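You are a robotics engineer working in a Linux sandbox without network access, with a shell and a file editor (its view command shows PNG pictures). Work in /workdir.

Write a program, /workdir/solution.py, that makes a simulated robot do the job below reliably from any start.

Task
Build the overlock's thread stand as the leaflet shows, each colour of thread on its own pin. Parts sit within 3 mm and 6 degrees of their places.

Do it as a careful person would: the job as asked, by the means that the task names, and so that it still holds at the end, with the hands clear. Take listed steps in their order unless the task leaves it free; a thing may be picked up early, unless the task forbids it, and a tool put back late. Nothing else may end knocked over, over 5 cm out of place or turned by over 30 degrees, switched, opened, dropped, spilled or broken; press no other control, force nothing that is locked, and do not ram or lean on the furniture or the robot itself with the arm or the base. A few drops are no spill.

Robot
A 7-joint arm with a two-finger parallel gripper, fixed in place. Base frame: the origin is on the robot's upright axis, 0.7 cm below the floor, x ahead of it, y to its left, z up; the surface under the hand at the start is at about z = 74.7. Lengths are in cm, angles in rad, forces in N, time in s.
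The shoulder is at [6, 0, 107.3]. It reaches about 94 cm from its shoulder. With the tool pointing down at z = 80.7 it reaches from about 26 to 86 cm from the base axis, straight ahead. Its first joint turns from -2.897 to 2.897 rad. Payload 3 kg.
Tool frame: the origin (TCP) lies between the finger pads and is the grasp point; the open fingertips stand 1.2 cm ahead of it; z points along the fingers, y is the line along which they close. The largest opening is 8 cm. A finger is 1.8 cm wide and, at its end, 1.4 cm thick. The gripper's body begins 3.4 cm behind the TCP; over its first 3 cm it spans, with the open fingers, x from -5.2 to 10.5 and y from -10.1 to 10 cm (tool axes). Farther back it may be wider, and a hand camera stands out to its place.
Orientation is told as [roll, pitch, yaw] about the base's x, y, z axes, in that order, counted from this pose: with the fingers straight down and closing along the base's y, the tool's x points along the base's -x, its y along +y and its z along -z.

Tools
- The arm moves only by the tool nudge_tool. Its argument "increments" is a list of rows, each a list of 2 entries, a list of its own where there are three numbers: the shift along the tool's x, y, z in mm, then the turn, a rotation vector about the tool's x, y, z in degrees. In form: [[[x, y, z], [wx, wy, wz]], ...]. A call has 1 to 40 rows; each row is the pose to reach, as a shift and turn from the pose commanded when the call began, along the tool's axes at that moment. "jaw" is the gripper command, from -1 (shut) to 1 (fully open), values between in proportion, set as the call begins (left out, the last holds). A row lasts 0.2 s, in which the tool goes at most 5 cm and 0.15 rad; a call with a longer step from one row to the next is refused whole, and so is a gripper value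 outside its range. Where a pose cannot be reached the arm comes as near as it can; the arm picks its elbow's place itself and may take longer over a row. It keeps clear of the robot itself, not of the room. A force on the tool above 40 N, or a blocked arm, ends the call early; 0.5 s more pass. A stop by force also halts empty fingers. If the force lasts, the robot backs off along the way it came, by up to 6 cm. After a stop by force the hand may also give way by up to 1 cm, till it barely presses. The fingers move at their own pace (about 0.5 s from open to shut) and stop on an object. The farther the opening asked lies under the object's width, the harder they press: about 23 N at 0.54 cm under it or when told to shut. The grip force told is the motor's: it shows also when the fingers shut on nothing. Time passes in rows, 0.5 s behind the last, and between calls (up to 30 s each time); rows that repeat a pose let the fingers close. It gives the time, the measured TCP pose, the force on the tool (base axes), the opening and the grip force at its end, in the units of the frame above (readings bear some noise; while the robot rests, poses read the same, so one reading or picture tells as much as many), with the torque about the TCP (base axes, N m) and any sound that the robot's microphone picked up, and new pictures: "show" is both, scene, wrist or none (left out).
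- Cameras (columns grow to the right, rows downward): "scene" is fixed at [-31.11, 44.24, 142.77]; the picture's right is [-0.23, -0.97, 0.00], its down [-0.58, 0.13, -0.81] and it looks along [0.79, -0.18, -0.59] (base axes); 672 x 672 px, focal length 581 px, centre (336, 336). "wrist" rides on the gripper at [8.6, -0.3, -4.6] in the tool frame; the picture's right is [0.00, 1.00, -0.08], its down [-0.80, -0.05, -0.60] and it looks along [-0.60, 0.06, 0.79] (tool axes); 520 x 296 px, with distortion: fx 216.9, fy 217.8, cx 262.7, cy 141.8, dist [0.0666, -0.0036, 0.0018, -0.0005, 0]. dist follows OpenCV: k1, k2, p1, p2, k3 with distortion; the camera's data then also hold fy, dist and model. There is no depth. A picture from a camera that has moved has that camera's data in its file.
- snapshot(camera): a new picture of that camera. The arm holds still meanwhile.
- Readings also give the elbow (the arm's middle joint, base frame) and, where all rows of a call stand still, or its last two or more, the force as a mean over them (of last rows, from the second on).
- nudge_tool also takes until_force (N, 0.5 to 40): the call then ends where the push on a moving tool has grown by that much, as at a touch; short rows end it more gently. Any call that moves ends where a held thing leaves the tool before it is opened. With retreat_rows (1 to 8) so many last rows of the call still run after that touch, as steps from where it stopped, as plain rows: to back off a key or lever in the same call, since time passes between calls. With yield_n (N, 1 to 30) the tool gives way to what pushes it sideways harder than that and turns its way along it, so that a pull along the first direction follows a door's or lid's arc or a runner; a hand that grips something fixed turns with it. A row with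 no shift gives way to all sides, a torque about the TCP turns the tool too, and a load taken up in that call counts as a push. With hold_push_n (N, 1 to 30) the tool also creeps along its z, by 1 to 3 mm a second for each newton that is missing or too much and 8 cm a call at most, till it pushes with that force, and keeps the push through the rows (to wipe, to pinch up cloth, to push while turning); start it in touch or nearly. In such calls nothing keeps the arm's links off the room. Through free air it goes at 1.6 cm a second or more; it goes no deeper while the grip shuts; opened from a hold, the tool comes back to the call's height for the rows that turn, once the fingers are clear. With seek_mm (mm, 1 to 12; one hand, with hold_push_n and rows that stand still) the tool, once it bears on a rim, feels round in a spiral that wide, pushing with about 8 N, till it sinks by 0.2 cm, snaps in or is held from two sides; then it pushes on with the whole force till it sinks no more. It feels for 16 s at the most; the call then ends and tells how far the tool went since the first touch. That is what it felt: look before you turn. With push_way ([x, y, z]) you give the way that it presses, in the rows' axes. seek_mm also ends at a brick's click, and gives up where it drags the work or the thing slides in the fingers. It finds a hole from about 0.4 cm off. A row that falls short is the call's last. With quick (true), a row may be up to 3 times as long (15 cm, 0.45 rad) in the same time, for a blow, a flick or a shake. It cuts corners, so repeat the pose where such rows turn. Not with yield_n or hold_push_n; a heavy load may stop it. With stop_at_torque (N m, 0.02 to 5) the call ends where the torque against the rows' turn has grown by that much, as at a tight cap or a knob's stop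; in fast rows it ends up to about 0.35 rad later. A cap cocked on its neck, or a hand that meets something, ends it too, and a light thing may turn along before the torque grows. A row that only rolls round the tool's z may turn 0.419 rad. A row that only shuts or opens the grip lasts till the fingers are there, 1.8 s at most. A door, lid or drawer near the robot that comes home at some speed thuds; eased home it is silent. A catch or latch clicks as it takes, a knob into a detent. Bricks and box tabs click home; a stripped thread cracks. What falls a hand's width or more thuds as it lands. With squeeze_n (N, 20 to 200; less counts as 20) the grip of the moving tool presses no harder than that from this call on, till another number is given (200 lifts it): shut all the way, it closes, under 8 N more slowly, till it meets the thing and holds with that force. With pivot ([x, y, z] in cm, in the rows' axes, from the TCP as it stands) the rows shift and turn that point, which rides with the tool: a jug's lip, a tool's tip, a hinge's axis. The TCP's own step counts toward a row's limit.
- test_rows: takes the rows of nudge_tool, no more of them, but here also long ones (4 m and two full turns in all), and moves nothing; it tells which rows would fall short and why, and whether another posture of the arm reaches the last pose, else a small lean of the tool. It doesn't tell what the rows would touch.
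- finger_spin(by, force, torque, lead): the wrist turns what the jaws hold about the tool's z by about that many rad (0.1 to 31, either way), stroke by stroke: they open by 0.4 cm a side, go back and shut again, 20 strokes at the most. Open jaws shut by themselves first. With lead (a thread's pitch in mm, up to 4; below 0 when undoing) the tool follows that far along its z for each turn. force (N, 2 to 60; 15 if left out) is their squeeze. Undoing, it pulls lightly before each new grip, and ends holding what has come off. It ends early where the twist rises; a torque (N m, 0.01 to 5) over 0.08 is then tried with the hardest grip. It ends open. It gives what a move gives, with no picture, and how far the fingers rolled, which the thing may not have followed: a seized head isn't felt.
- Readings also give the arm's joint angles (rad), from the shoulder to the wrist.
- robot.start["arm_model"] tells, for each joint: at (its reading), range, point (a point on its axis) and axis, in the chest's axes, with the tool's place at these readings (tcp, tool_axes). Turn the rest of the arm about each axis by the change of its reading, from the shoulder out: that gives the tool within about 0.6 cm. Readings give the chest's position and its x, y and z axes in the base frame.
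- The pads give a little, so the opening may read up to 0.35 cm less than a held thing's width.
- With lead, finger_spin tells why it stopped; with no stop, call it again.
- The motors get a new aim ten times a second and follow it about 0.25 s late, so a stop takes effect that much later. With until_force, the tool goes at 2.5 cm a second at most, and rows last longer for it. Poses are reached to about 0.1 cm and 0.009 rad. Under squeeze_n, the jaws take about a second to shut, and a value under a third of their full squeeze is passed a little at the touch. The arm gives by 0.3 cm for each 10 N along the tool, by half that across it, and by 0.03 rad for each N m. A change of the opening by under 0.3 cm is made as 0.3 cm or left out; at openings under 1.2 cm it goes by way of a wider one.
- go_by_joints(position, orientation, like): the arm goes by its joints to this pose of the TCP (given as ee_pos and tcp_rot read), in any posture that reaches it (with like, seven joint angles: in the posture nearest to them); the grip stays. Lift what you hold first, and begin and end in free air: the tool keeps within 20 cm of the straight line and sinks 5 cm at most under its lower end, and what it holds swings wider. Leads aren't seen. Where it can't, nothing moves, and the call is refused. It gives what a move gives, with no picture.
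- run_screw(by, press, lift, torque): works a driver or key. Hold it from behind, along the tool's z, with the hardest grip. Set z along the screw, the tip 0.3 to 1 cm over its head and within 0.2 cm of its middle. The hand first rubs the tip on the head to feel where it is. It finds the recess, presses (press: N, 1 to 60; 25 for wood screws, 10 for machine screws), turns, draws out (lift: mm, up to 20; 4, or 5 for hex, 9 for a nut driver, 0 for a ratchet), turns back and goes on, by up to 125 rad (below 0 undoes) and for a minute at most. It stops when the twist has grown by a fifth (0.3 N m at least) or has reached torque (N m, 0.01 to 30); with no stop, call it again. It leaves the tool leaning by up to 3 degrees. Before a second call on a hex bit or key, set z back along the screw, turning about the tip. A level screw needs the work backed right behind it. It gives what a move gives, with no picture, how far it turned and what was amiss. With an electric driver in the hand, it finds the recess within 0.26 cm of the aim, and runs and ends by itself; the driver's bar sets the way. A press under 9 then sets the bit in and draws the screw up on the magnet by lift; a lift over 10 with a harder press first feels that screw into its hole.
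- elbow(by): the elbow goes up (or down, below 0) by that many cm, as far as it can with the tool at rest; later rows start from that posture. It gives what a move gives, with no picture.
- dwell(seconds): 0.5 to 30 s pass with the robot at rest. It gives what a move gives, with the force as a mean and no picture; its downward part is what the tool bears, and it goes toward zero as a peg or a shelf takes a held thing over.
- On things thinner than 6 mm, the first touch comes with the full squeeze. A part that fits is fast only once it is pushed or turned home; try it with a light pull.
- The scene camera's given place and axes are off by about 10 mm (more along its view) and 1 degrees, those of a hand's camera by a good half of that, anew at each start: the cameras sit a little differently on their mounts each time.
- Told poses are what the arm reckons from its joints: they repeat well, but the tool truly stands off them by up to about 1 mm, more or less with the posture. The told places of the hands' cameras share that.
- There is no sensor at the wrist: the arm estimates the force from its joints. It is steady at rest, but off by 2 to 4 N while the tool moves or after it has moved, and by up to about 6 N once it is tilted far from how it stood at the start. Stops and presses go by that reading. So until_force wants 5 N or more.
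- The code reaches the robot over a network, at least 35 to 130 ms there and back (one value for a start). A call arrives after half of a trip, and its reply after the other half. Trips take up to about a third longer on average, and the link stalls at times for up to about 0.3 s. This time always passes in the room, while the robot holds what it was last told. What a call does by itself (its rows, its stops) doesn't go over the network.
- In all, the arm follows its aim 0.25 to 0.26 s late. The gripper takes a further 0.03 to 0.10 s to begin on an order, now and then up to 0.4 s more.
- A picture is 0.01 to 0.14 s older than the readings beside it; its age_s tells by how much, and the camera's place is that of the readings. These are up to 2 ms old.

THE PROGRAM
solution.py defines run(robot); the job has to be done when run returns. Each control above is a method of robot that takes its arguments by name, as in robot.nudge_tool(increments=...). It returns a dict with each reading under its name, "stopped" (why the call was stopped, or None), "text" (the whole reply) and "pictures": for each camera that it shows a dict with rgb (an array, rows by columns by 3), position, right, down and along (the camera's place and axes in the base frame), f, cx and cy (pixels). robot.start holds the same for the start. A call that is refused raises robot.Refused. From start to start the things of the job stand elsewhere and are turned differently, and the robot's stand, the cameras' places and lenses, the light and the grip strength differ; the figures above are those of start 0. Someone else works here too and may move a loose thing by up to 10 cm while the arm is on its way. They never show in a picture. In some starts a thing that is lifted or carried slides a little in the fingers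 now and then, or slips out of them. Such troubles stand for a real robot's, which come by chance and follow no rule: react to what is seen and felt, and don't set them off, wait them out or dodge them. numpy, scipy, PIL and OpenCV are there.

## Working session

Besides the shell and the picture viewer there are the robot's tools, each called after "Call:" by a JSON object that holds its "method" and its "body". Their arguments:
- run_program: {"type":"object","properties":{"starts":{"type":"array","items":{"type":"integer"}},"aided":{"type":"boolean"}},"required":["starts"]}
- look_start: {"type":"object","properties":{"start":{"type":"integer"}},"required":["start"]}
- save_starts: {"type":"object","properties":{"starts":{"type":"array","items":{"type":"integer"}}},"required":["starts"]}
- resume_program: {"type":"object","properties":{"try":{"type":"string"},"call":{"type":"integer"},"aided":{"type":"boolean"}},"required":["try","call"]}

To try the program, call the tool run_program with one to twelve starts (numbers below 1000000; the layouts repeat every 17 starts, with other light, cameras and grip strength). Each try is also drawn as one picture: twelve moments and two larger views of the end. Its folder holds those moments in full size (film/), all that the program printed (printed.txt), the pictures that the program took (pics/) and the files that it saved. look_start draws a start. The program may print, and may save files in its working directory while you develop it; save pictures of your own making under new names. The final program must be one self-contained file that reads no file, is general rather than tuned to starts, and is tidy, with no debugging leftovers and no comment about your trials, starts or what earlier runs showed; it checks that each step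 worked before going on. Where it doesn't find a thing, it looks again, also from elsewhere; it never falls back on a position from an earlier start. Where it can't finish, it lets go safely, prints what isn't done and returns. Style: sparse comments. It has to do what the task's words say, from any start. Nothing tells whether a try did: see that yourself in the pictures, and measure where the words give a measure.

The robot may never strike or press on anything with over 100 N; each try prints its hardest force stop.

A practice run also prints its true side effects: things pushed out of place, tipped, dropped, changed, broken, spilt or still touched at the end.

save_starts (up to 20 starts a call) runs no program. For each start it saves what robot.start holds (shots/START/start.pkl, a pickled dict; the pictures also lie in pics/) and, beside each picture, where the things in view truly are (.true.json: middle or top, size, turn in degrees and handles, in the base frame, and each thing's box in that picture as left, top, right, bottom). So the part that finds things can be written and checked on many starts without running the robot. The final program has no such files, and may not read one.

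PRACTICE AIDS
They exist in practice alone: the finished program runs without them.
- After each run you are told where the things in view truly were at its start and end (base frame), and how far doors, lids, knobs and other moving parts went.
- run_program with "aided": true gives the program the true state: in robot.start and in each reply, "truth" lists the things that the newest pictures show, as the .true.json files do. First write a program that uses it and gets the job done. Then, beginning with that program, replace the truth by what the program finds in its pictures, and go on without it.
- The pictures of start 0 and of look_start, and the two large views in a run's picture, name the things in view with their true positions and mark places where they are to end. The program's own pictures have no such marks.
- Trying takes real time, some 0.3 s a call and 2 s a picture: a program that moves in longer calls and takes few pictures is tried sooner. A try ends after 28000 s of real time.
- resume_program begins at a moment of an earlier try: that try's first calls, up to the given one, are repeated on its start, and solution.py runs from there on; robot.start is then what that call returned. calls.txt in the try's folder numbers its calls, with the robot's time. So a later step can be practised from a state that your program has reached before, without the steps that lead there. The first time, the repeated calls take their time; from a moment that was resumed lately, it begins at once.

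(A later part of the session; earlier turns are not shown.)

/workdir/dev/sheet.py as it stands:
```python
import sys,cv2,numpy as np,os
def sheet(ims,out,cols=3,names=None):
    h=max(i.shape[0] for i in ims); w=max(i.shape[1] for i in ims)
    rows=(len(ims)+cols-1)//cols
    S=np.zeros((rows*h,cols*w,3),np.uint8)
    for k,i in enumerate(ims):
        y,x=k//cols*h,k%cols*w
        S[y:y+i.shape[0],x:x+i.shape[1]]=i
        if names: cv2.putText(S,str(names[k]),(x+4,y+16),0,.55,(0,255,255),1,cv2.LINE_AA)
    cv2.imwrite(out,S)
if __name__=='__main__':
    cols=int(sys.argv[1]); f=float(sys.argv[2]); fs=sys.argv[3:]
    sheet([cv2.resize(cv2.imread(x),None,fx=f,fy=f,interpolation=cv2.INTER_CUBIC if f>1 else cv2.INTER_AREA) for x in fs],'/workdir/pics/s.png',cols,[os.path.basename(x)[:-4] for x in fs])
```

```bash
cd /workdir && cat src/i_job.py
```

```text
# ---------------------------------------------------------------- the job

TABLE_GUESS = 74.5
TRIES = 10
GAP = 0.6
LEAN = 0.33
FEELERS = [np.zeros(3), *circle(0.07, 0, count=3), *-circle(0.15, 0, count=3), *circle(0.27, 0, count=6)]


class Builder:
    def __init__(self, robot):
        self.arm, self.bench = Arm(robot), None
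        self.held = self.hold = self.first_hold = self.width = self.loaded = None
        self.mounted, self.lost = {}, []
        self.steps = ["dishes", "adapters", "cones", "mast", "guide arm"]
        scene = robot.start["pictures"]["scene"]
        eye, along = np.array(scene["position"]), np.array(scene["along"])
        self.centre = eye + along * (TABLE_GUESS - eye[2]) / along[2]

    # -- getting about

    def room(self, *without):
        if self.bench is None:
            return Room(self.arm, TABLE_GUESS + 30, [])
        things = [part for part in self.bench.parts if part not in (*without, self.held)]
        return Room(self.arm, self.bench.table, [part.world(part.shape.cloud) for part in things])

    def bearing(self, point):
        return np.arctan2(*(point - self.arm.chain.shoulder)[1::-1])

    def above(self, stop, rise):
        pose = shifted(stop.pose, UP * rise)
        return Stop(0, pose, self.arm.chain.solve([stop.q], pose[None])[0][0])

    def travel(self, stop):
        arm, room = self.arm, self.room()
        if distance(arm.aim, stop.pose) > 2.5 or np.abs(arm.q - stop.q).max() > 0.3:
            boxes = room.boxes(arm.opening)
            if self.held:
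                load = carry(inverse(self.hold), self.held.shape.cloud * self.held.scale)
                boxes.append((load.min(0), load.max(0), 0.3))
            up, across = room.route(Stop(0, arm.aim, arm.q), stop, boxes)
            if distance(arm.aim, up.pose) > 0.3:
                arm.line(up.pose, 3.0)
            arm.swing(across.q)
        if distance(arm.aim, stop.pose) > 0.1 or angle_between(arm.aim, stop.pose) > 0.01:
            arm.line(stop.pose)

    def look_at(self, point, heading, tilt, height):
        """A picture of a point from a height over it, with the hand about so as the room allows."""
        poses = np.array([tool_pose(point, heading + turn, tilt + lean)
                          for turn in np.radians(range(0, 360, 30)) for lean in (0, -0.3, 0.3)])
        sight = poses[:, :3, :3] @ self.arm.sight
        poses = shifted(poses, sight * height / np.minimum(sight[:, 2:], -0.3) - poses[:, :3, :3] @ self.arm.camera)
        wish = 4 * angle_between(poses[0], poses) ** 2
        for rise in (0, 6, 12):
            q, cost = self.room().rate(shifted(poses, UP * rise), 12, 3)
            i = (cost + wish).argmin()
            if np.isfinite(cost[i]):
                self.travel(Stop(0, shifted(poses[i], UP * rise), q[i]))
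                return [self.look()]
        return []

    def look(self):
        view = self.arm.look()
        if self.held:
            self.check_hold(view)
            view.load = self.held.at(self.held.pose)
        return view

    # -- finding the things

    def sweep(self, aside=0.0):
        arm, views = self.arm, []
        for radius, heading, tilt, bearings in ((50, np.pi, 0.4, (-52, -26, 0, 26, 52)),
                                                (92, np.pi, -0.2, (40, 13, -13, -40)),
                                                (72, -1.0, 0.5, (-28, 0, 28))):
            for bearing in self.bearing(self.centre) + aside + np.radians(bearings):
                point = carry(upright([*arm.chain.shoulder[:2], TABLE_GUESS], bearing), (radius, 0, 0))
                views += self.look_at(point, bearing + heading, tilt, 40 + 10 * tilt)
        return views

    def explore(self):
        arm = self.arm
        arm.rise(max(TABLE_GUESS + 36 - arm.aim[2, 3], 0), 3.0)
        views, missing = [], "everything"
        for aside in (0, 0.25, -0.25):
            views += self.sweep(aside)
            try:
                bench = Bench(views, self.centre)
            except Trouble:
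                continue
            missing = ", ".join(map(str, bench.take_stock(views, self.bearing(self.centre) - np.pi / 2)))
            if not missing:
                break
        else:
            raise Trouble(f"not found: {missing}")
        self.bench, self.base = bench, bench.all(BASE)[0]
        for turn in (-1.6, 2.6):
            views += self.look_at(self.base.middle(), self.bearing(self.base.middle()) + turn, 0.0, 18)
        bench.calibrate([part for part in bench.parts if part.shape is not LEAFLET], views, 2)
        self.threads = self.read(views)

    def read(self, views):
        eye = self.arm.chain.shoulder
        leaflets = [leaflet for leaflet in self.bench.all(LEAFLET) if leaflet.local(eye)[1] < 0]
        leaflets.sort(key=lambda leaflet: distance(leaflet.pose, self.base.pose))
        for turn, leaflet in itertools.product((0, 0.4, -0.4), leaflets):
            point = leaflet.world(carry(PAGE, PAGE_CONES.mean((0, 1))))
            views = views + self.look_at(point, yaw_of(leaflet.pose) - np.pi / 2 + turn, -0.2, 18)
            threads = read_leaflet(leaflet, views)
            if threads:
                return threads
        raise Trouble("the leaflet can't be read")

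    def refit(self, part, view, spread):
        """How well a view bears out a part within about `spread` of where it was, and its pose there."""
        before = part.pose
        turn = spread / 2 if part.shape is MAST and part.stands() else spread / np.ptp(part.shape.cloud, axis=0).max()
        credit = self.bench.credit(part, [view], freedom=(spread, spread, 0, 0, 0, turn, 0), slide=3 + int(8 * spread))
        trace("seen", part, round(credit, 2), (part.pose - before)[:2, 3], check=part)  # DEV
        pose, part.pose = part.pose, before
        return credit, pose

    def seen(self, part, view, spread):
        credit, pose = self.refit(part, view, spread)
        if credit > SURE:
            self.relocate(part, pose)
        return credit > SURE

    def gone(self, part, view):
        """Whether a part should show plainly in a view and doesn't."""
        sighting = Sighting(part, view, self.bench.parts)
        return (sighting.share > 0.7 or len(sighting.edges) > 50) and self.refit(part, view, 0.3)[0] < 0.7 * SURE

    def confirm(self, part, view):
        """Whether a part is where it should be; if the view doesn't show that, others are taken."""
        point = part.middle()
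        more = (self.look_at(point, self.bearing(point) + turn, 0.3, 25) for turn in (np.pi, -1.8))
        return any(self.seen(part, view, 0.2) for views in itertools.chain([[view]], more) for view in views)

    def relocate(self, part, pose):
        for rider in self.mounted if part is self.base else ():
            rider.pose = pose @ inverse(part.pose) @ rider.pose
        part.pose = pose

    def loose(self):
        return [part for part in self.bench.parts if part.shape.grips and part not in self.mounted]

    def miss(self, part):
        print(f"The {part} is not where it should be.")
        self.bench.parts.remove(part)
        self.lost.append(part)

    def search(self, part):
        """Finds a lost part: close to where it was last known first, then all over the table."""
        bench, views, around = self.bench, [], part.middle()
        around[2] = bench.table
        for turns, aside in (((np.pi, -2.0, -0.8), 0), ((0.5, 2.2), 0), ((), 0), ((), 0.25)):
            for turn in turns:
                views += self.look_at(around, self.bearing(around) + turn, 0.25, 32)
            if not turns:
                views += self.sweep(aside)
            survey = bench.survey(views, around, 24) if turns else bench.survey(views)
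            pose = bench.find_again(part, survey, self.mounted if part is self.base else ())
            if pose is not None:
                bench.parts.append(part)
                self.lost.remove(part)
                return self.relocate(part, pose)
        raise DeadEnd(f"the {part} is nowhere to be seen")

    # -- handling

    def pick(self, grasp):
        """Takes a part; tells False if that has to be planned anew as things lie elsewhere."""
        arm, part = self.arm, grasp.part
        planned = part.pose
        self.travel(self.above(grasp.stop, HOVER))
        arm.jaws(grasp.opening)
        view = self.look()
        if not self.seen(part, view, 0.6):
            self.miss(part)
        for other in self.loose():
            if other is not part and np.linalg.norm(other.middle() - view.eye) < 35 and self.gone(other, view):
                self.miss(other)
        if self.lost or distance(part.pose, planned) > 0.6 or angle_between(part.pose, planned) > 0.1:
            return False
        hover = shifted(part.pose @ inverse(planned) @ grasp.stop.pose, UP * HOVER)
        arm.line(hover)
        width = grasp.grip.width * part.scale
        if arm.lower(HOVER, 0.5, 12) < 0.3:
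            arm.jaws(0)
        trace("grip", part, round(arm.opening - width, 2), round(grasp.cost, 1), "tilt", round(np.degrees(np.arcsin(arm.pose[2, 0]))))  # DEV
        if not -0.7 < arm.opening - width < 0.4:
            arm.jaws(grasp.opening)
            arm.line(hover)
            raise Trouble(f"the grip on the {part} failed")
        hold = inverse(part.pose) @ arm.pose
        off_centre = carry(inverse(hold), np.array(grasp.grip.point) * part.scale)[1]
        self.held, self.width, self.loaded = part, width, part.shape is GUIDE or not part.stands()
        self.hold = self.first_hold = hold @ rigid((0, off_centre, 0))
        arm.line(hover, 1.0)
        return True

    def check_hold(self, view):
        """Measures how the held part sits in the fingers: it may have slid down, or turned under a load."""
        part, tool = self.held, view.tool
        if self.arm.opening < self.width / 2:
            raise Trouble("the grip was lost")
        others, last = [self.base, *self.mounted], tool @ inverse(self.hold)
        count = max(len(Sighting(part.at(last), view, others).edges), 12)

        def guess(pose, doubt, freedom=(0.05, 0.04, 0.05, 0.003, 0.004, 0.003, 0), slide=0):
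            trial = part.at(pose)
            fit(trial, [view], others, freedom, tool, slide)
            values = Sighting(trial, view, others, 1.5).agreement()
            return values.sum() / max(len(values), count) - doubt, trial.pose

        guesses = [guess(tool @ inverse(self.first_hold), 0)]
        guesses += [guess(shifted(last, -UP * drop), (2.5 + 0.3 * abs(drop)) / count) for drop in np.arange(-0.9, 3.4, 0.15)]
        for turn in np.arange(-0.6, 0.61, 0.1) if self.loaded else ():
            turned = tool @ rigid(turn=(0, turn, 0)) @ inverse(self.hold)
            guesses.append(guess(turned, 0.18 + 2 / count, (0.3, 0.04, 0.3, 0.005, 0.06, 0.005, 0), 14))
        best = np.argmax([credit for credit, _ in guesses])
        part.pose = guesses[best][1]
        trace("hold", part, round(guesses[0][0], 2), round(guesses[best][0], 2), count, "SLID" * bool(best), best, check=part)  # DEV
        self.hold = inverse(part.pose) @ tool
        if best:
            self.first_hold = self.hold

    def aligned(self, seat, rise=0.0):
        """The tool's pose that has the held part on its seat, or that far over it."""
        poses = seat.pose @ self.held.shape.spins @ self.hold
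        return shifted(poses[angle_between(self.arm.aim, poses).argmin()], UP * rise)

    def approach(self, seat):
        """Brings the held part over its seat with both freshly measured; tells how far it is to slide."""
        arm, part = self.arm, self.held
        for attempt in range(5):
            turns = angle_between(arm.aim, seat.pose @ part.shape.spins @ self.hold)
            stop = self.room().landing(part, self.hold, self.width, seat, 0.3 * (turns > 0.13))
            if np.isinf(stop.cost):
                raise Trouble(f"there is no room to set the {part} down")
            short = round(stop.pose[2, 3] - (seat.pose @ self.hold)[2, 3], 2) if seat.slide else 0
            self.travel(self.above(stop, seat.depth - short + 4))
            view = self.look()
            if seat.carrier and not attempt and not self.confirm(seat.carrier, view):
                self.miss(seat.carrier)
                self.search(seat.carrier)
            aligned = self.aligned(seat, seat.depth + 4)
            if distance(aligned, arm.aim) < 0.3 and angle_between(aligned, arm.aim) < 0.05:
                return short
        raise Trouble(f"the {part} won't come into line")

    def hover(self, seat, aside):
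        """Holds the part just over its seat's mouth."""
        for _ in range(4):
            self.arm.line(shifted(self.aligned(seat, seat.depth + GAP), aside), 0.8)
            self.look()
            if distance(shifted(self.aligned(seat, seat.depth + GAP), aside), self.arm.aim) < 0.08:
                break

    def lean_in(self, seat):
        """Starts a square joint: a corner goes in first, is drawn against the walls and is set upright."""
        arm, room = self.arm, self.room()
        mouth = shifted(arm.aim, -UP * GAP)
        ways = circle(1, 0, count=8)[1::2] @ seat.pose[:3, :3].T
        poses = np.array([seat.tipped(mouth, way, LEAN) for way in ways])
        q, reached = arm.chain.solve([arm.q] * len(ways), poses, 12)
        reached &= room.slack(poses, room.boxes(arm.opening)[:-4]).min(1) > 0
        if not reached.any():
            return arm.lower(GAP, 0.2, 8)
        way = ways[np.where(reached, arm.chain.strain(q) + ways @ seat.pose[:3, 1], np.inf).argmin()]
        # The mast's top gives way by its play, so the guide arm has to be drawn farther.
        first, last = (-0.3, 0.3) if seat.square > 0 else (0.3, -0.75)
        arm.path([shifted(seat.tipped(mouth, way, share * LEAN), UP * GAP + share * first * way)
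                  for share in np.linspace(0.1, 1, 10)])
        sunk = 0.5 - arm.lower(GAP + 0.5, 0.08, 7)
        trace("lean", way, round(sunk, 2), arm.force, bool(arm.stopped))  # DEV
        stages = np.vstack([np.linspace((LEAN, first), (LEAN, last), 9), np.linspace((LEAN, last), (0, last), 15)])
        arm.path([shifted(seat.tipped(mouth, way, angle), draw * way - UP * sunk) for angle, draw in stages])

    def enter(self, seat, feeler):
        """Starts the held part on its seat; tells whether it went in."""
        arm = self.arm
        self.hover(seat, feeler)
        mouth, self.loaded = arm.aim[2, 3] - GAP, True
        if seat.square:
            self.lean_in(seat)
        stir = 0.12 if feeler.any() and not seat.square else 0
        stuck = arm.lower(arm.aim[2, 3] - mouth + 1.0, 0.06 if stir else 0.2, 12, stir)
        trace("enter", self.held, round(stuck, 2), arm.force, feeler)  # DEV
        if stuck < 0.3 and seat.square:
            arm.line(self.aligned(seat, self.height(seat)), 0.1)
        return stuck < 0.3

    def height(self, seat):
        return self.arm.aim[2, 3] - self.aligned(seat)[2, 3]

    def sink(self, seat, short):
        """Takes the held part down till it is `short` of its seat; tells whether it got there."""
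        arm, leeway = self.arm, 0.3 + 0.05 * self.held.shape.height
        if self.height(seat) - short > 0.5:
            arm.lower(self.height(seat) - short - 0.3, 0.5, 14)
        arm.lower(np.clip(self.height(seat) - short, 0, 1) + (0.05 if short else leeway + 0.25), 0.12, 7)
        view = self.look()
        goal = self.aligned(seat, short)
        trace("down", self.held, round(short, 2), (arm.pose - goal)[:3, 3], round(angle_between(arm.pose, goal), 3), arm.force)  # DEV
        there = abs(arm.pose[2, 3] - goal[2, 3]) < leeway and angle_between(arm.pose, goal) < 0.12
        return there and not (seat.carrier and self.gone(seat.carrier, view))

    def put(self, seat):
        arm = self.arm
        short = self.approach(seat)
        for feeler in FEELERS if seat.carrier else FEELERS[:3]:
            entered = not seat.carrier or self.enter(seat, feeler)
            if entered and self.sink(seat, short):
                arm.rise(arm.pose[2, 3] - arm.aim[2, 3] - 0.05, 0.2)
                return self.let_go(seat.pose, max(seat.depth - short + 3, 7))
            arm.rise(max(seat.depth + GAP - self.height(seat), 0.3), 0.5)
            if entered:
                short = self.approach(seat)
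        raise Trouble(f"the {self.held} won't go onto its place")

    def let_go(self, pose, rise):
        self.held.pose, self.held = pose, None
        self.arm.jaws(self.width + 1.2)
        self.arm.rise(rise)

    def move(self, grasp):
        """Takes a part to its seat; tells whether it is seen there afterwards."""
        if not self.pick(grasp):
            return False
        part = grasp.part
        try:
            self.put(grasp.seat)
        except Trouble:
            if self.still_held():
                raise
            if np.linalg.norm((part.pose - grasp.seat.pose)[:2, 3]) > 1:
                self.miss(part)
                return False
            part.pose = grasp.seat.pose
        if part.shape is GUIDE and grasp.seat.carrier:
            part.pose = part.pose @ SAG
        if self.confirm(part, self.look()):
            return True
        self.miss(part)
        return False

    def still_held(self):
        if self.held:
            self.arm.jaws(0)
            if self.arm.opening < self.width / 2:
                print(f"The {self.held} has slipped out.")
                self.let_go(self.arm.pose @ inverse(self.hold), 7)
        return self.held is not None

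    # -- making room

    def parking(self, part, seat=None):
        """How to move a part to a clear spot from which it can go on to its seat, or at least be stood up."""
        room = self.room(part)
        if np.isinf(room.grasp(part).cost):
            return None
        for clearing in room.clearings(part, self.bench.spots):
            parked, grasp = part.at(clearing.pose), room.grasp(part, clearing)
            onward = seat if parked.stands() else next(room.clearings(parked, self.bench.spots))
            if np.isfinite(grasp.cost) and np.isfinite(room.grasp(parked, onward).cost):
                return grasp
        return None

    def make_room(self, seats):
        """Brings one of the parts to where it is easy to take, or else moves aside what is in its way."""
        for grasp in filter(None, itertools.starmap(self.parking, seats.items())):
            return self.move(grasp)
        for count, part in itertools.product((1, 2), seats):
            near = sorted(self.loose(), key=lambda other: np.linalg.norm(other.middle() - part.middle()))[1:6]
            for blockers in itertools.combinations(sorted(near, key=lambda other: other.shape.height), count):
                if np.isfinite(self.room(part, *blockers).grasp(part).cost):
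                    for grasp in filter(None, map(self.parking, blockers)):
                        return self.move(grasp)
        raise DeadEnd(f"the {part} can't be reached")

    def set_down(self):
        """Puts whatever is still held on a clear spot of the table."""
        if self.still_held():
            part, room = self.held, self.room()
            for seat in room.clearings(part, self.bench.spots):
                if np.isfinite(room.landing(part, self.hold, self.width, seat).cost):
                    return self.put(seat)
            raise Trouble(f"there is no room for the {part}")

    def withdraw(self):
        """Leaves the hand empty and high over the table."""
        arm = self.arm
        try:
            self.set_down()
        except Trouble:
            if self.still_held():
                arm.lower(arm.aim[2, 3] - self.bench.table, 1.0, 8)
                self.let_go(arm.pose @ inverse(self.hold), 7)
        arm.rise(np.clip(TABLE_GUESS + 40 - arm.aim[2, 3], 0, 25))

    # -- building

    def install(self, seats):
        """Puts the easiest of some parts on its seat, and gives that part."""
        for _ in range(TRIES):
            try:
                self.set_down()
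                while self.lost:
                    self.search(self.lost[0])
                best = None
                for part in sorted(seats, key=lambda part: np.linalg.norm(part.middle() - self.arm.chain.shoulder)):
                    if best is None or best.cost > 3.5:
                        grasp = self.room(part).grasp(part, seats[part])
                        best = grasp if best is None or grasp.cost < best.cost else best
                if np.isinf(best.cost):
                    self.make_room(seats)
                elif self.move(best):
                    self.mounted[best.part] = best.seat
                    return best.part
            except Trouble as trouble:
                print(f"Trying again, as {trouble}.")
        raise DeadEnd("a step took too many tries")

    def hemmed_in(self, seats):
        """Those of some parts that would be harder to take once the others are on their seats."""
        hemmed = {}
        for part, seat in seats.items():
            room = self.room(*seats)
            cost = room.grasp(part).cost
            room.clouds += [np.float32(other.at(seats[other].pose).world(other.shape.cloud))
                            for other in seats if other is not part]
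            if room.grasp(part).cost > cost + 1:
                hemmed[part] = seat
        return hemmed

    def build(self):
        self.explore()
        bench, base = self.bench, self.base
        print("The leaflet shows:", ", ".join(self.threads))
        for shape, height, slide in ((DISH, PLATE_TOP, 4), (ADAPTER, PLATE_TOP + DISH_FLOOR, 4),
                                     (CONE, PLATE_TOP + DISH_FLOOR, 2)):
            pins = [Seat(base, upright((*pin, height)), PIN_TOP - height, slide) for pin in PINS]
            for pin in pins:
                seats = {part: pins[self.threads.index(part.colour)] if shape is CONE else pin
                         for part in bench.all(shape) if part not in self.mounted}
                self.install(shape is CONE and self.hemmed_in(seats) or seats)
            self.steps.pop(0)
        socket = Seat(base, upright((*SOCKET, PLATE_TOP)), SOCKET_TOP - PLATE_TOP, square=0.7)
        tenon = Seat(base, upright((*SOCKET, PLATE_TOP + MAST_SHOULDER)), MAST_TOP - MAST_SHOULDER, square=-0.45)
        for shape, seat in ((MAST, socket), (GUIDE, tenon)):
            self.install({bench.all(shape)[0]: seat})
            self.steps.pop(0)
        self.inspect()

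    def inspect(self):
        """A last look at the parts that can still be seen."""
        point = self.base.middle()
        views = self.look_at(point, self.bearing(point) + np.pi, 0.3, 36) or [self.look()]
        for part in self.mounted:
            if part.shape in (CONE, GUIDE) and not self.confirm(part, views[0]):
                self.steps.append(str(part))
        if self.steps:
            raise DeadEnd("not everything has stayed in its place")


def run(robot):
    builder = Builder(robot)
    try:
        builder.build()
        print("The thread stand is built.")
    except (Trouble, DeadEnd) as trouble:
        print(f"Stopped, as {trouble}. Not done: {', '.join(builder.steps)}.")
    try:
        builder.withdraw()
    except Trouble as trouble:
        print(f"The hand may not be clear, as {trouble}.")
```

```bash
cd /workdir && cat src/g_arm.py src/h_plan.py
```

```text
# ---------------------------------------------------------------- moving

HAND_DOWN = np.diag([-1.0, 1, -1, 1])


class Arm:
    """The robot's controls in terms of poses, with its latest readings."""

    def __init__(self, robot):
        self.robot, self.chain, self.mount = robot, Chain(robot.start), np.eye(4)
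        self.note(robot.start)
        self.aim = self.pose
        picture = robot.start["pictures"]["wrist"]
        self.camera = carry(inverse(self.pose), picture["position"])
        self.sight = np.array(picture["along"]) @ self.pose[:3, :3]

    def note(self, reply):
        self.pose = rigid(reply["ee_pos"], Rotation.from_euler("xyz", reply["tcp_rot"]).as_rotvec()) @ HAND_DOWN
        self.q, self.opening = np.array(reply["joint angles"]), reply["gripper_width"]
        self.force, self.stopped = np.array(reply["wrist_force"]), reply.get("stopped")
        return reply

    def call(self, control, **arguments):
        try:
            return self.note(control(**arguments))
        except self.robot.Refused as refusal:
            raise Trouble(f"a move was refused ({refusal})") from refusal

    def follow(self, poses, **options):
        steps = inverse(self.aim) @ np.array(poses)
        rows = np.stack([10 * steps[:, :3, 3], Rotation.from_matrix(steps[:, :3, :3]).as_rotvec(degrees=True)], 1)
        return self.call(self.robot.nudge_tool, increments=rows.tolist(), **options)

    def arrive(self, goal):
        if self.stopped or distance(self.pose, goal) > 1.0 or angle_between(self.pose, goal) > 0.15:
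            self.aim = self.pose
            raise Trouble("the arm was held up")
        self.aim = goal

    def steps(self, goal, pace):
        count = min(40, int(max(distance(self.aim, goal) / pace, angle_between(self.aim, goal) / 0.08)) + 1)
        return [blend(self.aim, goal, (i + 1) / count) for i in range(count)]

    def line(self, goal, pace=1.5):
        """Goes straight to the goal, by at most `pace` a row."""
        self.path(self.steps(goal, pace))

    def rise(self, height, pace=1.5):
        self.line(shifted(self.aim, UP * height), pace)

    def path(self, poses):
        self.follow(poses)
        self.arrive(poses[-1])

    def lower(self, depth, pace, force, stir=0.0):
        """Goes down, in small circles if it stirs, till it touches; tells how far short it stayed."""
        goal, opening = shifted(self.aim, -UP * depth), self.opening
        poses = np.array(self.steps(goal, pace))
        poses[:-1, :3, 3] += np.resize(circle(stir, 0, count=6), (len(poses) - 1, 3))
        self.follow(poses, until_force=force)
        shorts = self.pose[2, 3] - poses[:, 2, 3]
        reached = abs(shorts).argmin()
        self.aim = shifted(poses[reached], UP * shorts[reached]) if self.stopped else goal
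        if self.opening < opening / 2:
            raise Trouble("the grip was lost")
        return shorts[-1]

    def swing(self, q):
        count = int(np.abs((q - self.q) * [1, 1, 1, 1, 0.6, 0.6, 0.3]).max() / 0.9) + 1
        postures = np.linspace(self.q, q, count + 1)[1:]
        for posture, pose in zip(postures, self.chain.forward(postures)[0]):
            angles = Rotation.from_matrix((pose @ HAND_DOWN)[:3, :3]).as_euler("xyz")
            try:
                self.call(self.robot.go_by_joints, position=pose[:3, 3].tolist(), orientation=angles.tolist(),
                          like=posture.tolist())
            except Trouble:
                self.creep(posture)
            self.arrive(pose)

    def creep(self, q):
        """Goes the joints' way to a posture by rows, ready to stop at a touch."""
        for poses in np.split(self.chain.forward(np.linspace(self.q, q, 81)[1:])[0], 2):
            self.follow(poses, until_force=15)
            self.arrive(poses[-1])

    def jaws(self, width):
        self.follow([self.aim], jaw=float(np.clip(width / 4 - 1, -1, 1)))

    def look(self):
        picture = self.follow([self.aim], show="wrist")["pictures"]["wrist"]
        return View(picture, self.mount, self.pose, self.opening)

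# ---------------------------------------------------------------- planning

# Boxes round the hand in the tool's axes: the low corner, the high corner and the margin to keep.
HAND = [((-2.6, -10.3, -10), (2.6, 10.3, -3.4), 0.4), ((-5.3, -2.4, -8.5), (-2.5, 2.4, -3.4), 0.5),
        ((2.5, -2, -10), (9, 2, -6), 0.6), ((-4.5, -9.5, -16), (4.5, 10, -10), 0.8),
        ((-5.3, -5.3, -27), (5.3, 5.3, -12), 0.8)]
FOREARM = ((-7, -12, -7), (7, 12, 40), 1.0)
TILTS = np.radians([0, 12, -12, 22, -20, 33, -33, 45, -45, 56, -52, 68, -68, 86, -86, 105, -110])
HOVER = 8.0

Stop = collections.namedtuple("Stop", "cost pose q")
Grasp = collections.namedtuple("Grasp", "cost part seat grip opening stop")


class Seat:
    """A place on a carrier, or on the table if there is none.

    A part enters it from `depth` above and may be left to slide the last stretch. `square` is half
    the width of a square joint, counted below zero where the part brings the hole."""

    def __init__(self, carrier, place, depth=0.0, slide=0.0, square=0.0):
        scale = carrier.scale if carrier else 1
        self.carrier, self.place = carrier, shifted(place, place[:3, 3] * (scale - 1))
        self.depth, self.slide, self.square = depth * scale, slide, square * scale

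    @property
    def pose(self):
        return self.carrier.pose @ self.place if self.carrier else self.place

    def tipped(self, pose, way, angle):
        """A pose that is tipped over the corner of the joint's mouth that lies this way."""
        corner = self.pose[:3, 3] + UP * self.depth + way * abs(self.square) * np.sqrt(2)
        return rigid(corner, np.cross(UP, way) * angle) @ shifted(pose, -corner)


class Room:
    """Tells how much room the arm has among some things on the table."""

    def __init__(self, arm, table, clouds):
        self.chain, self.table = arm.chain, table
        self.camera = (arm.camera + (-1.3, -1.7, -3), arm.camera + (2.3, 1.7, 1.1), 0.6)
        self.clouds = [np.float32(cloud) for cloud in clouds]

    def boxes(self, opening):
        half = opening / 2
        boxes = HAND + [self.camera]
        for thick, z0, z1, margin in ((1.5, -1.0, 1.2, 0.15), (2.9, -3.4, -1.0, 0.3)):
            boxes += [((-0.9, y, z0), (0.9, y + thick, z1), margin) for y in (half, -half - thick)]
        return boxes

    def forearms(self, q):
        _, points, axes = self.chain.forward(q)
        frames = np.tile(np.eye(4), (len(q), 1, 1))
        frames[:, :3] = np.stack([np.cross(axes[:, 4], axes[:, 5]), axes[:, 5], -axes[:, 4], points[:, 5]], -1)
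        return frames

    def slack(self, frames, boxes):
        """For each frame, how far its boxes stay from the table and from each thing, beyond their margins."""
        corners = [np.array(list(itertools.product(*zip(low, high)))) for low, high, _ in boxes]
        corners = np.einsum("nij,bcj->nbci", frames[:, :3, :3], corners) + frames[:, None, None, :3, 3]
        slack = np.full((len(frames), 1 + len(self.clouds)), 8.0)
        slack[:, 0] = (corners[..., 2].min(2) - [margin for *_, margin in boxes]).min(1) - self.table
        least, most = corners.min((0, 1, 2)) - 8, corners.max((0, 1, 2)) + 8
        back = np.float32(inverse(frames))
        for k, cloud in enumerate(self.clouds, 1):
            points = cloud[((cloud > least) & (cloud < most)).all(1)]
            local = back[:, :3, :3] @ points.T + back[:, :3, 3:]
            for low, high, margin in boxes if len(points) else ():
                outside = np.maximum(np.float32(low)[:, None] - local, local - np.float32(high)[:, None])
                slack[:, k] = np.minimum(slack[:, k], outside.max(1).min(1) - margin)
        return slack

    def rate(self, poses, opening, rise):
        """A posture and a cost for each pose that the tool is to reach from `rise` above it."""
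        q, cost = np.zeros((len(poses), 7)), np.full(len(poses), np.inf)
        slack = self.slack(poses, self.boxes(opening))
        free = slack.min(1) >= 0
        if free.any():
            q[free], strain = self.chain.postures(poses[free])
            above, reached = self.chain.solve(q[free], shifted(poses[free], UP * rise))
            slack = np.minimum(slack[free], self.slack(self.forearms(q[free]), [FOREARM]))
            total = (strain + self.chain.strain(above)) / 2 + 1.5 * np.exp(-slack[:, 1:] / 1.2).sum(1)
            total += 3 * (1 + poses[free, 2, 2]) + 30 * poses[free, 2, 1] ** 2
            cost[free] = np.where(reached & (slack.min(1) >= 0), total, np.inf)
        return q, cost

    def route(self, start, goal, boxes):
        """The lowest roomy way between two stops: straight up, across by the joints and straight down.

        Gives the two stops at the top."""
        best, least = None, np.inf
        for height in np.arange(12, 62, 4):
            tops = [self.lifted(stop, self.table + height, boxes) for stop in (start, goal)]
            if None in tops:
                continue
            count = int(np.abs((tops[1].q - tops[0].q) * [4, 4, 3, 3, 1, 1, 1]).max() / 0.2) + 2
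            q = np.linspace(tops[0].q, tops[1].q, count)
            slack = min(self.slack(self.chain.forward(q)[0], boxes).min(), self.slack(self.forearms(q), [FOREARM]).min())
            cost = height / 10 + 20 * np.exp(-slack / 1.2)
            if slack > 1 and cost < least:
                best, least = tops, cost
            if least < height / 10 + 0.4:
                break
        if best is None:
            raise Trouble("there is no clear way")
        return best

    def lifted(self, stop, height, boxes):
        """The stop at a height over another, drawn toward the robot if that is out of reach."""
        inward = unit((self.chain.shoulder - stop.pose[:3, 3]) * [1, 1, 0])
        for pull in (0, 2, 4, 7, 11):
            shift = UP * max(height - stop.pose[2, 3], 0) + inward * pull
            leg = np.array([shifted(stop.pose, shift * share) for share in np.linspace(0, 1, 9)])
            q, reached = self.chain.solve([stop.q], leg[-1:], 12)
            if reached[0]:
                slack = self.slack(leg, boxes).min(1) if pull else np.zeros(1)
                return Stop(0, leg[-1], q[0]) if slack.min() > min(slack[0], 0.5) - 0.2 else None
        return None

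    def landing(self, part, hold, width, seat, bias=0.0):
        """The easiest stop to let go of a part on a seat, held with the tool at `hold` in its axes."""
        opening = min(width + 1.2, 8.0)
        poses = seat.pose @ part.shape.spins @ hold
        short = np.zeros(len(poses))
        while seat.slide:
            slack = self.slack(shifted(poses, short[:, None] * UP), self.boxes(opening)).min(1)
            tight = (slack < 0) & (short < seat.slide)
            if not tight.any():
                break
            short[tight] += 0.1 - slack[tight]
        poses = shifted(poses, short[:, None] * UP)
        q, cost = self.rate(poses, opening, seat.depth + 4)
        cost += 0.3 * short + bias
        return Stop(cost.min(), poses[cost.argmin()], q[cost.argmin()])

    def grasp(self, part, seat=None):
        """The easiest way to take a part, such that it can be set on the seat."""
        best = Grasp(np.inf, part, seat, None, None, None)
        itself = copy.copy(self)
        itself.table, itself.clouds = -np.inf, [np.float32(part.shape.cloud * part.scale)]
        for grip, tilt in itertools.product(part.shape.grips, TILTS):
            # Fitting takes a firm grip, and a camera that doesn't hang too low to see the stand.
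            if seat and seat.carrier and not (grip.firm and tilt > -0.4):
                continue
            width, cost = grip.width * part.scale, grip.cost + 1.5 * abs(tilt)
            hold = tool_pose(np.array(grip.point) * part.scale, grip.heading, tilt)
            if cost > best.cost or itself.slack(hold[None], HAND + [self.camera]).min() < 0:
                continue
            poses = part.pose @ part.shape.spins @ hold
            poses = shifted(poses, UP * np.clip(0.08 - self.slack(poses, self.boxes(width)[-4:])[:, :1], 0, 0.9))
            for spare in (2.4, 1.0):
                opening = min(width + spare, 8.0)
                q, costs = self.rate(poses, opening, HOVER)
                i = costs.argmin()
                total = cost + costs[i] + (2.4 - spare)
                if seat and total < best.cost:
                    hold = inverse(part.pose @ part.shape.spins[i]) @ poses[i]
                    total += self.landing(part, hold, width, seat).cost
                if total < best.cost:
                    best = Grasp(total, part, seat, grip, opening, Stop(0, poses[i], q[i]))
                if np.isfinite(costs[i]):
                    break
        return best

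    def clearings(self, part, spots):
        """Roomy seats for a part on the table, within easy reach; upright ones come first."""
        things, table = KDTree(np.vstack(self.clouds)[:, :2]), KDTree(spots[:, :2])
        spots = spots[abs(np.linalg.norm((spots - self.chain.shoulder)[:, :2], axis=1) - 56) < 12]
        worth = np.minimum(things.query(spots[:, :2])[0], 16) - 0.06 * np.linalg.norm(spots - part.middle(), axis=1)
        chosen = []
        for _ in range(4):
            chosen.append(spots[worth.argmax()])
            worth[np.linalg.norm(spots - chosen[-1], axis=1) < 9] = -np.inf
        for rest, spot in itertools.product(part.shape.rests, chosen):
            bearing = np.arctan2(*(spot - self.chain.shoulder)[1::-1])
            for turn in (0,) if part.shape.turns > 1 and rest[2, 2] > 0.9 else (-np.pi / 2, np.pi, np.pi / 2):
                pose = part.resting(rest, spot, bearing + turn)
                ground = part.at(pose).world(part.shape.cloud)[:, :2]
                if things.query(ground)[0].min() > 2.5 and table.query(ground)[0].max() < 5:
                    yield Seat(None, pose)
```

```bash
cd /workdir && cat dev/common.py dev/wrap.py dev/build.sh dev/ed.py dev/calls.py; ls runs | tail -20; ls runs/016_start20 runs/016_start20/pics | tail -40
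```

```text
import pickle,sys,glob,json,time
sys.path.insert(0,'/workdir/dev')
from sheet import sheet
for _f in sorted(glob.glob('/workdir/src/*.py')): exec(compile(open(_f).read(),_f,'exec'))
np.set_printoptions(precision=3,suppress=True,linewidth=170)
SETS={0:'runs/004_start0',**{s:f'runs/005_start{s}' for s in (1,5,8,9,12,14)}}
def truth_parts(truth):
    base=[t for t in truth if t['name']=='thread stand base'][0]; s=base['size'][0]/31.6; out=[]
    K={'thread stand base':BASE,'cone dish':DISH,'cone adapter':ADAPTER,'overlock cone':CONE,'square mast':MAST,'thread guide arm':GUIDE,'mast block':BLOCK}
    for t in truth:
        if t['name'] in K and t['tilt']<5:
            pose=upright([*t['centre'][:2],t['foot_top_z'][0] if abs(t['foot_top_z'][0]-base['foot_top_z'][0])>.3 else base['foot_top_z'][0]],np.radians(t['yaw']))
            if K[t['name']] is GUIDE: pose=pose@rigid((0,2.8*s,0))
            out.append(Part(K[t['name']],pose,s))
    return out
def tool_of(o): return rigid(o['ee_pos'],Rotation.from_euler('xyz',o['tcp_rot']).as_rotvec())@np.diag([-1.,1,-1,1])
def load(s):
    L=pickle.load(open('/workdir/'+SETS[s]+'/log.pkl','rb')); mount=np.eye(4)
    key=lambda o:[t['centre'] for t in o['truth'] if t['name']=='overlock cone']
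    L=[(t,o) for t,o in L if np.abs(np.array(key(o))-key(L[0][1])).max()<.3]
    views=[View(o['pictures']['wrist'],mount,tool_of(o),o['gripper_width']) for t,o in L]
    for v,(t,o) in zip(views,L): v.tag=t
    tr=list(L[0][1]['truth'])
    for t,o in L:
        for x in o['truth']:
            if not any(y['name']==x['name'] and np.abs(np.array(x['centre'])-y['centre']).max()<1 for y in tr): tr.append(x)
    return L,views,tr
def draw(view,parts,k=3,roi=None,sight=True,reach=1.5):
    im=cv2.resize(np.uint8(np.clip(view.rgb[...,::-1]*(130/max(60,np.median(view.rgb))),0,255)),None,fx=k,fy=k,interpolation=cv2.INTER_CUBIC)
    for p in parts:
        S=Sighting(p,view,parts,reach)
        if not len(S.edges): continue
        px=view.project(p.world(S.edges['point']))
        for a,b,w in zip(px,S.targets,S.agreement()):
            cv2.circle(im,tuple(np.rint(((a+.5)*k-.5)*16).astype(int)),16,(0,255,0) if w>.4 else (0,0,255),-1,cv2.LINE_AA,4)
    if roi is not None:
        c=np.rint((view.project(np.array(roi[0]))+.5)*k).astype(int); h=roi[1]//2
        c=np.clip(c,0,im.shape[1::-1])
        im=cv2.copyMakeBorder(im,h,h,h,h,0)[c[1]:c[1]+2*h,c[0]:c[0]+2*h]
    return im
def shot(s):
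    st=pickle.load(open(f'/workdir/shots/{s}/start.pkl','rb')); tr=[]
    for c in('scene','wrist'):
        j=json.load(open(f'/workdir/shots/{s}/pics/000_{c}.true.json')); j=j if isinstance(j,list) else j['things']
        for x in j:
            if not any(y['centre']==x['centre'] for y in tr): tr.append(x)
    return st,tr
trace=lambda *a,**k:None
SHAPES={s.name:s for s in (BASE,DISH,ADAPTER,CONE,MAST,GUIDE,BLOCK,LEAFLET)}
class Look: pass
def looks(run):
    st,L=pickle.load(open(f'/workdir/runs/{run}/log.pkl','rb')); S=pickle.load(open(f'/workdir/runs/{run}/states.pkl','rb'))
    for i,s in S.items():
        if s is None or 'wrist' not in L[i-1][2]['pictures']: continue
        o=L[i-1][2]; k=Look(); k.i=i; k.s=s; k.o=o; k.run=run
        k.parts=[Part(SHAPES[n],p.copy(),sc,c) for n,p,sc,c,m,l in s['parts']]; k.mounted=[p for p,x in zip(k.parts,s['parts']) if x[4]]
        k.held=None if s['held'] is None else k.parts.pop(s['held']); k.base=[p for p in k.parts if p.shape is BASE][0]
        k.view=View(o['pictures']['wrist'],s['mount'].copy(),tool_of(o),o['gripper_width']); k.view.load=k.held
        yield k


import pickle as _pickle, time as _time, traceback as _tb
np.set_printoptions(precision=2,suppress=True,linewidth=200)
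_run=run; _LOG=[]; _OUT=[None]; _TRUTH=[[]]
_NAMES={'base':'thread stand base','dish':'cone dish','adapter':'cone adapter','cone':'overlock cone','mast':'square mast','guide arm':'thread guide arm',"mast's block":'mast block'}
def trace(*a,check=None):
    s=' '.join(map(str,a))
    if check is not None:
        c=[t for t in _TRUTH[0] if t['name']==_NAMES[check.shape.name]]
        if c:
            m=check.world((check.shape.cloud.max(0)+check.shape.cloud.min(0))/2); t=min(c,key=lambda t:np.linalg.norm(t['centre']-m))
            s+=f" | err {m-t['centre']} tilt {np.degrees(np.arccos(min(1,check.pose[2,2]))):.1f}/{t['tilt']}"
            if check.shape.turns<24: s+=f" yaw {wrap(np.degrees(yaw_of(check.pose))-t['yaw'],360/check.shape.turns):.1f}"
    _print(len(_LOG),s,file=_OUT[0],flush=True)
_print=print
def print(*a): _print(*a); trace('>>',*a)
class _Proxy:
    def __init__(s,r): s._r=r; s.start=r.start; s.Refused=r.Refused
    def __getattr__(s,n):
        def f(**k):
            try: o=getattr(s._r,n)(**k)
            except s.Refused as e: _LOG.append((n,k,str(e))); trace('REFUSED',n,e); raise
            _LOG.append((n,k,o))
            if o.get('pictures') and 'truth' in o: _TRUTH[0]=o['truth']
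            if o.get('stopped') and 'as was asked' not in o['stopped']: trace('STOP',o['stopped'][:150])
            for l in o['text'].split('\n'):
                if 'sound' in l or 'hear' in l: trace('SOUND',l[:150])
            return o
        return f
def run(robot):
    _OUT[0]=open('log.txt','w'); t=_time.time(); c=_time.process_time()
    try: _run(_Proxy(robot))
    except Exception: trace(_tb.format_exc()); raise
    finally:
        trace('real',round(_time.time()-t),'cpu',round(_time.process_time()-c))
        if type(robot).__name__!='Replayed': _pickle.dump((robot.start,_LOG),open('log.pkl','wb'))
        _pickle.dump(_STATES,open('states.pkl','wb'))


_STATES={}
_SHAPES={s.name:s for s in (BASE,DISH,ADAPTER,CONE,MAST,GUIDE,BLOCK,LEAFLET)}
def _snap(b):
    if b.bench is None: return None
    P=b.bench.parts+b.lost
    return dict(mount=b.arm.mount.copy(),aim=b.arm.aim.copy(),camera=b.arm.camera,sight=b.arm.sight,parts=[(p.shape.name,p.pose.copy(),p.scale,p.colour,p in b.mounted,p in b.lost) for p in P],
        held=P.index(b.held) if b.held else None,hold=b.hold,first_hold=b.first_hold,width=b.width,hue=b.bench.hue,centre=b.bench.centre,spots=b.bench.spots,threads=getattr(b,'threads',None))
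_look=Builder.look
def _looked(b):
    try: return _look(b)
    finally: _STATES[len(_LOG)]=_snap(b)
Builder.look=_looked
#!/bin/bash
# build.sh [extra files]: dev build
cd /workdir; cat src/*.py "$@" > solution.py; python -m py_compile solution.py; wc -l solution.py
def sub(p,*pairs):
    s=open(p).read()
    for a,b in pairs:
        assert s.count(a)==1,(p,a,s.count(a)); s=s.replace(a,b)
    open(p,'w').write(s)
def cut(p,a,b,new):
    s=open(p).read(); i=s.index(a); j=s.index(b,i) if b else len(s); open(p,'w').write(s[:i]+new+s[j:])
import sys,pickle,numpy as np
np.set_printoptions(precision=2,suppress=True,linewidth=200)
st,L=pickle.load(open(f'/workdir/runs/{sys.argv[1]}/log.pkl','rb'))
for i in range(int(sys.argv[2])-1,min(len(L),int(sys.argv[3]))):
    n,k,o=L[i]; k=dict(k)
    if 'increments' in k: r=np.array(k.pop('increments')); k['rows']=f"{len(r)}x{r[-1].ravel().round(1)}"
    k={a:(np.round(b,2).tolist() if isinstance(b,(list,float)) else b) for a,b in k.items()}
    print(i+1,n[:5],k)
    if isinstance(o,str): print('    REFUSED',o)
    else: print('    ->',np.array(o['ee_pos']),np.array(o['tcp_rot']),'q',np.array(o['joint angles']),'F',o['wrist_force'],'w',o['gripper_width'],o.get('stopped') or '', o['text'].split('\n')[0][:200] if len(sys.argv)>4 else '')
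009_start26
010_start19
011_start19
012_start19
013_start20
013_start22
013_start25
013_start29
013_start31
013_start32
014_start29
015_start29
016_start20
016_start21
016_start22
016_start23
016_start24
016_start25
016_start27
016_start29
423_wrist.json
423_wrist.png
427_wrist.json
427_wrist.png
432_wrist.json
432_wrist.png
442_wrist.json
442_wrist.png
445_wrist.json
445_wrist.png
447_wrist.json
447_wrist.png
449_wrist.json
449_wrist.png
454_wrist.json
454_wrist.png
457_wrist.json
457_wrist.png
459_wrist.json
459_wrist.png
461_wrist.json
461_wrist.png
463_wrist.json
463_wrist.png
466_wrist.json
466_wrist.png
468_wrist.json
468_wrist.png
470_wrist.json
470_wrist.png
472_wrist.json
472_wrist.png
474_wrist.json
474_wrist.png
476_wrist.json
476_wrist.png
478_wrist.json
478_wrist.png
480_wrist.json
480_wrist.png
```

```bash
cd /workdir && cat dev/replay.py dev/restate.py dev/sheet.py; tail -40 runs/016_start20/log.txt; tail -40 runs/016_start22/log.txt
```

```text
# replay.py RUN [stop_call]: runs solution.py on the logged replies
import sys,pickle,os,numpy as np
class End(BaseException): pass
class Replayed:
    replay=1
    class Refused(Exception): pass
    def __init__(s,run,stop=10**9): s.start,s.log=pickle.load(open(f'/workdir/runs/{run}/log.pkl','rb')); s.i=0; s.stop=stop
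    def __getattr__(s,n):
        def f(**k):
            if s.i>=min(len(s.log),s.stop): raise End('end of log')
            m,kk,o=s.log[s.i]; s.i+=1
            if m!=n or set(kk)!=set(k): raise End(f'diverged at {s.i}: {n} {list(k)} vs {m} {list(kk)}')
            if isinstance(o,str): raise s.Refused(o)
            return o
        return f
if __name__=='__main__':
    os.makedirs('/tmp/rp',exist_ok=True); os.chdir('/tmp/rp'); g={}
    exec(compile(open('/workdir/solution.py').read(),'/workdir/solution.py','exec'),g)
    try: g['run'](Replayed(sys.argv[1],*map(int,sys.argv[2:])))
    except End as e: print(e)
import sys,os,pickle; sys.path.insert(0,'/workdir/dev')
from replay import *
run=sys.argv[1]; os.makedirs('/tmp/rp'+run,exist_ok=True); os.chdir('/tmp/rp'+run); g={}
w=open('/workdir/dev/wrap.py').read()
exec(open(f'/workdir/runs/{run}/solution.py').read()+w[w.index('_STATES={}'):],g)
try: g['run'](Replayed(run,430))
except End as e: print(e)
pickle.dump(g['_STATES'],open(f'/workdir/runs/{run}/states.pkl','wb')); print(len(g['_STATES']))
import sys,cv2,numpy as np,os
def sheet(ims,out,cols=3,names=None):
    h=max(i.shape[0] for i in ims); w=max(i.shape[1] for i in ims)
    rows=(len(ims)+cols-1)//cols
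    S=np.zeros((rows*h,cols*w,3),np.uint8)
    for k,i in enumerate(ims):
        y,x=k//cols*h,k%cols*w
        S[y:y+i.shape[0],x:x+i.shape[1]]=i
        if names: cv2.putText(S,str(names[k]),(x+4,y+16),0,.55,(0,255,255),1,cv2.LINE_AA)
    cv2.imwrite(out,S)
if __name__=='__main__':
    cols=int(sys.argv[1]); f=float(sys.argv[2]); fs=sys.argv[3:]
    sheet([cv2.resize(cv2.imread(x),None,fx=f,fy=f,interpolation=cv2.INTER_CUBIC if f>1 else cv2.INTER_AREA) for x in fs],'/workdir/pics/s.png',cols,[os.path.basename(x)[:-4] for x in fs])
307 hold yellow cone 0.74 0.74 35  0 | err [-0.01  0.04 -0.07] tilt 0.3/0
307 seen base 0.65 [-0.01 -0.05] | err [-0.09  0.   -0.09] tilt 0.0/0 yaw 0.2
309 hold yellow cone 0.75 0.75 37  0 | err [-0.07  0.03 -0.08] tilt 0.3/0
310 enter yellow cone 0.01 [ 0.2 -1.8  0.9] [0. 0. 0.]
313 hold yellow cone 0.74 0.74 31  0 | err [ 0.01 -0.07  0.07] tilt 0.3/0
313 down yellow cone 0.0 [ 0.08 -0.    0.06] 0.006 [-0.3  0.2  0.3]
317 seen yellow cone 0.9 [0.09 0.  ] | err [ 0.01 -0.05 -0.09] tilt 0.0/0
323 seen red cone 0.88 [-0.01  0.  ] | err [-0.03 -0.04 -0.05] tilt 0.0/0
326 grip red cone -3.92 2.1 tilt 0
328 >> Trying again, as the grip on the red cone failed.
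330 seen red cone 0.07 [-0.21  0.02] | err [-4.43  1.29  2.45] tilt 0.0/94
330 >> The red cone is not where it should be.
336 found red cone [ 83.14 -15.29  75.64] 0.64 0.62 lying
340 seen red cone 0.71 [-0.03  0.02] | err [-0.05 -0.03 -0.09] tilt 94.0/94
343 grip red cone -0.1 5.3 tilt -8
348 hold red cone 0.68 0.68 56  0 | err [-0.09 -0.03 -0.09] tilt 0.1/0
351 hold red cone 0.68 0.68 55  0 | err [-0.08  0.02 -0.07] tilt 0.1/0
351 down red cone 0 [-0.02 -0.01 -0.06] 0.002 [ 2.4 -3.7  3.6]
355 seen red cone 0.15 [ 0.04 -0.05] | err [-0.02 -0.03 -0.01] tilt 0.0/0
359 seen red cone 0.92 [ 0.04 -0.04] | err [-0.02 -0.01 -0.01] tilt 0.0/0
362 seen red cone 0.9 [ 0.02 -0.01] | err [-0.   -0.03 -0.01] tilt 0.0/0
365 grip red cone -0.07 2.1 tilt 0
370 hold red cone 0.77 0.77 37  0 | err [-0.04 -0.11 -0.07] tilt 0.1/0
370 seen base 0.68 [0.04 0.03] | err [-0.05  0.03 -0.09] tilt 0.0/0 yaw 0.0
372 hold red cone 0.78 0.78 38  0 | err [-0.02 -0.04 -0.08] tilt 0.1/0
373 enter red cone 0.02 [-2.  -0.5  1.2] [0. 0. 0.]
376 hold red cone 0.85 0.85 30  0 | err [ 0.01 -0.06 -0.01] tilt 0.1/0
376 down red cone 0.0 [ 0.01 -0.04 -0.02] 0.006 [-0.6 -1.7  2.1]
380 seen red cone 0.89 [-0.01  0.03] | err [-0.01  0.01 -0.09] tilt 0.0/0
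385 seen mast 0.68 [-0.05 -0.05] | err [-0.08 -0.03 -0.03] tilt 0.0/0 yaw 2.4
388 grip mast -0.04 0.1 tilt 0
390 STOP the held thing left the tool; the commanded pose is now the measured one
391 >> The mast has slipped out.
393 >> The mast is not where it should be.
399 found mast's block [72.81 18.93 73.19] 0.59 0.39 
406 found mast's block [74.05 17.57 73.19] 0.9 0.37 
431 found mast's block [74.03 17.59 73.19] 0.92 0.71 
431 found mast [ 94.68 -25.23  73.19] 0.39 0.56 
431 >> Stopped, as the mast can't be reached. Not done: mast, guide arm.
432 real 635 cpu 58
315 seen yellow cone 0.81 [0.06 0.03] | err [ 0.08  0.03 -0.  ] tilt 0.0/0
318 grip yellow cone -0.04 1.5 tilt -12
324 hold yellow cone 0.66 0.66 36  0 | err [ 0.03 -0.02  0.04] tilt 0.2/0
324 seen base 0.53 [ 0.14 -0.17] | err [ 0.07 -0.19  0.02] tilt 0.0/0 yaw 0.2
326 hold yellow cone 0.64 0.67 37 SLID 8 | err [-0.02  0.03 -0.1 ] tilt 0.3/0
328 hold yellow cone 0.75 0.75 39  0 | err [-0.03  0.03 -0.11] tilt 0.4/0
329 enter yellow cone 0.04 [-0.2  0.4  0.6] [0. 0. 0.]
332 hold yellow cone 0.79 0.79 30  0 | err [ 0.05 -0.03 -0.05] tilt 0.1/0
332 down yellow cone -0.0 [ 0.05  0.   -0.03] 0.002 [-2.9  1.7  0.9]
332 seen base 0.49 [-0.01  0.17] | err [ 0.07 -0.03  0.02] tilt 0.0/0 yaw 0.2
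336 seen yellow cone 0.86 [ 0.03 -0.01] | err [ 0.04 -0.05 -0.02] tilt 0.0/0
340 seen mast 0.58 [-0.    0.01] | err [-0.01 -0.01 -0.04] tilt 0.0/0 yaw 5.5
343 grip mast -0.04 0.1 tilt 0
346 hold mast 0.84 0.84 67  0 | err [-0.03  0.04 -0.03] tilt 0.3/0 yaw -0.5
349 hold mast 0.68 0.69 67 SLID 5 | err [0.04 0.06 0.32] tilt 0.2/1 yaw -0.5
349 down mast 0 [0.14 0.02 0.27] 0.004 [-0.3 -0.3  1.6]
353 seen mast 0.78 [-0.01  0.01] | err [0.02 0.04 0.05] tilt 0.0/0 yaw 0.2
359 seen red cone 0.74 [-0.01  0.02] | err [ 0.03  0.   -0.  ] tilt 0.0/0
362 grip red cone 0.03 3.6 tilt -20
367 hold red cone 0.76 0.76 38  0 | err [ 0.01  0.05 -0.03] tilt 0.3/0
367 seen base 0.35 [-0.05  0.27] | err [0.03 0.07 0.02] tilt 0.0/0 yaw -0.3
369 hold red cone 0.73 0.73 40  0 | err [ 0.14 -0.03 -0.1 ] tilt 0.3/0
370 enter red cone -0.01 [-1.6  0.5  0.8] [0. 0. 0.]
373 hold red cone 0.83 0.83 31  0 | err [-0.   -0.01 -0.03] tilt 0.2/0
373 down red cone 0.0 [ 0.03  0.04 -0.01] 0.004 [-1.4  0.5  2.6]
373 seen base 0.36 [0.01 0.01] | err [0.04 0.08 0.02] tilt 0.0/0 yaw -0.5
377 seen red cone 0.83 [-0.04  0.04] | err [ 0.03 -0.01 -0.02] tilt 0.0/0
380 seen mast 0.81 [-0.03 -0.11] | err [-0.01 -0.07  0.05] tilt 0.0/0 yaw 0.3
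383 grip mast -0.01 0.1 tilt 0
386 STOP the held thing left the tool; the commanded pose is now the measured one
386 SOUND heard: thud
387 SOUND heard: thud
387 >> The mast has slipped out.
389 >> The mast is not where it should be.
395 found mast's block [80.37  5.34 73.62] 0.92 0.49 
400 found mast's block [80.37  5.34 73.62] 0.93 0.54 
424 found mast's block [80.37  5.34 73.62] 0.93 0.57 
424 found mast [ 72.55 -33.42  74.36] 0.37 0.27 lying
424 >> Stopped, as the mast can't be reached. Not done: mast, guide arm.
425 real 671 cpu 62
```

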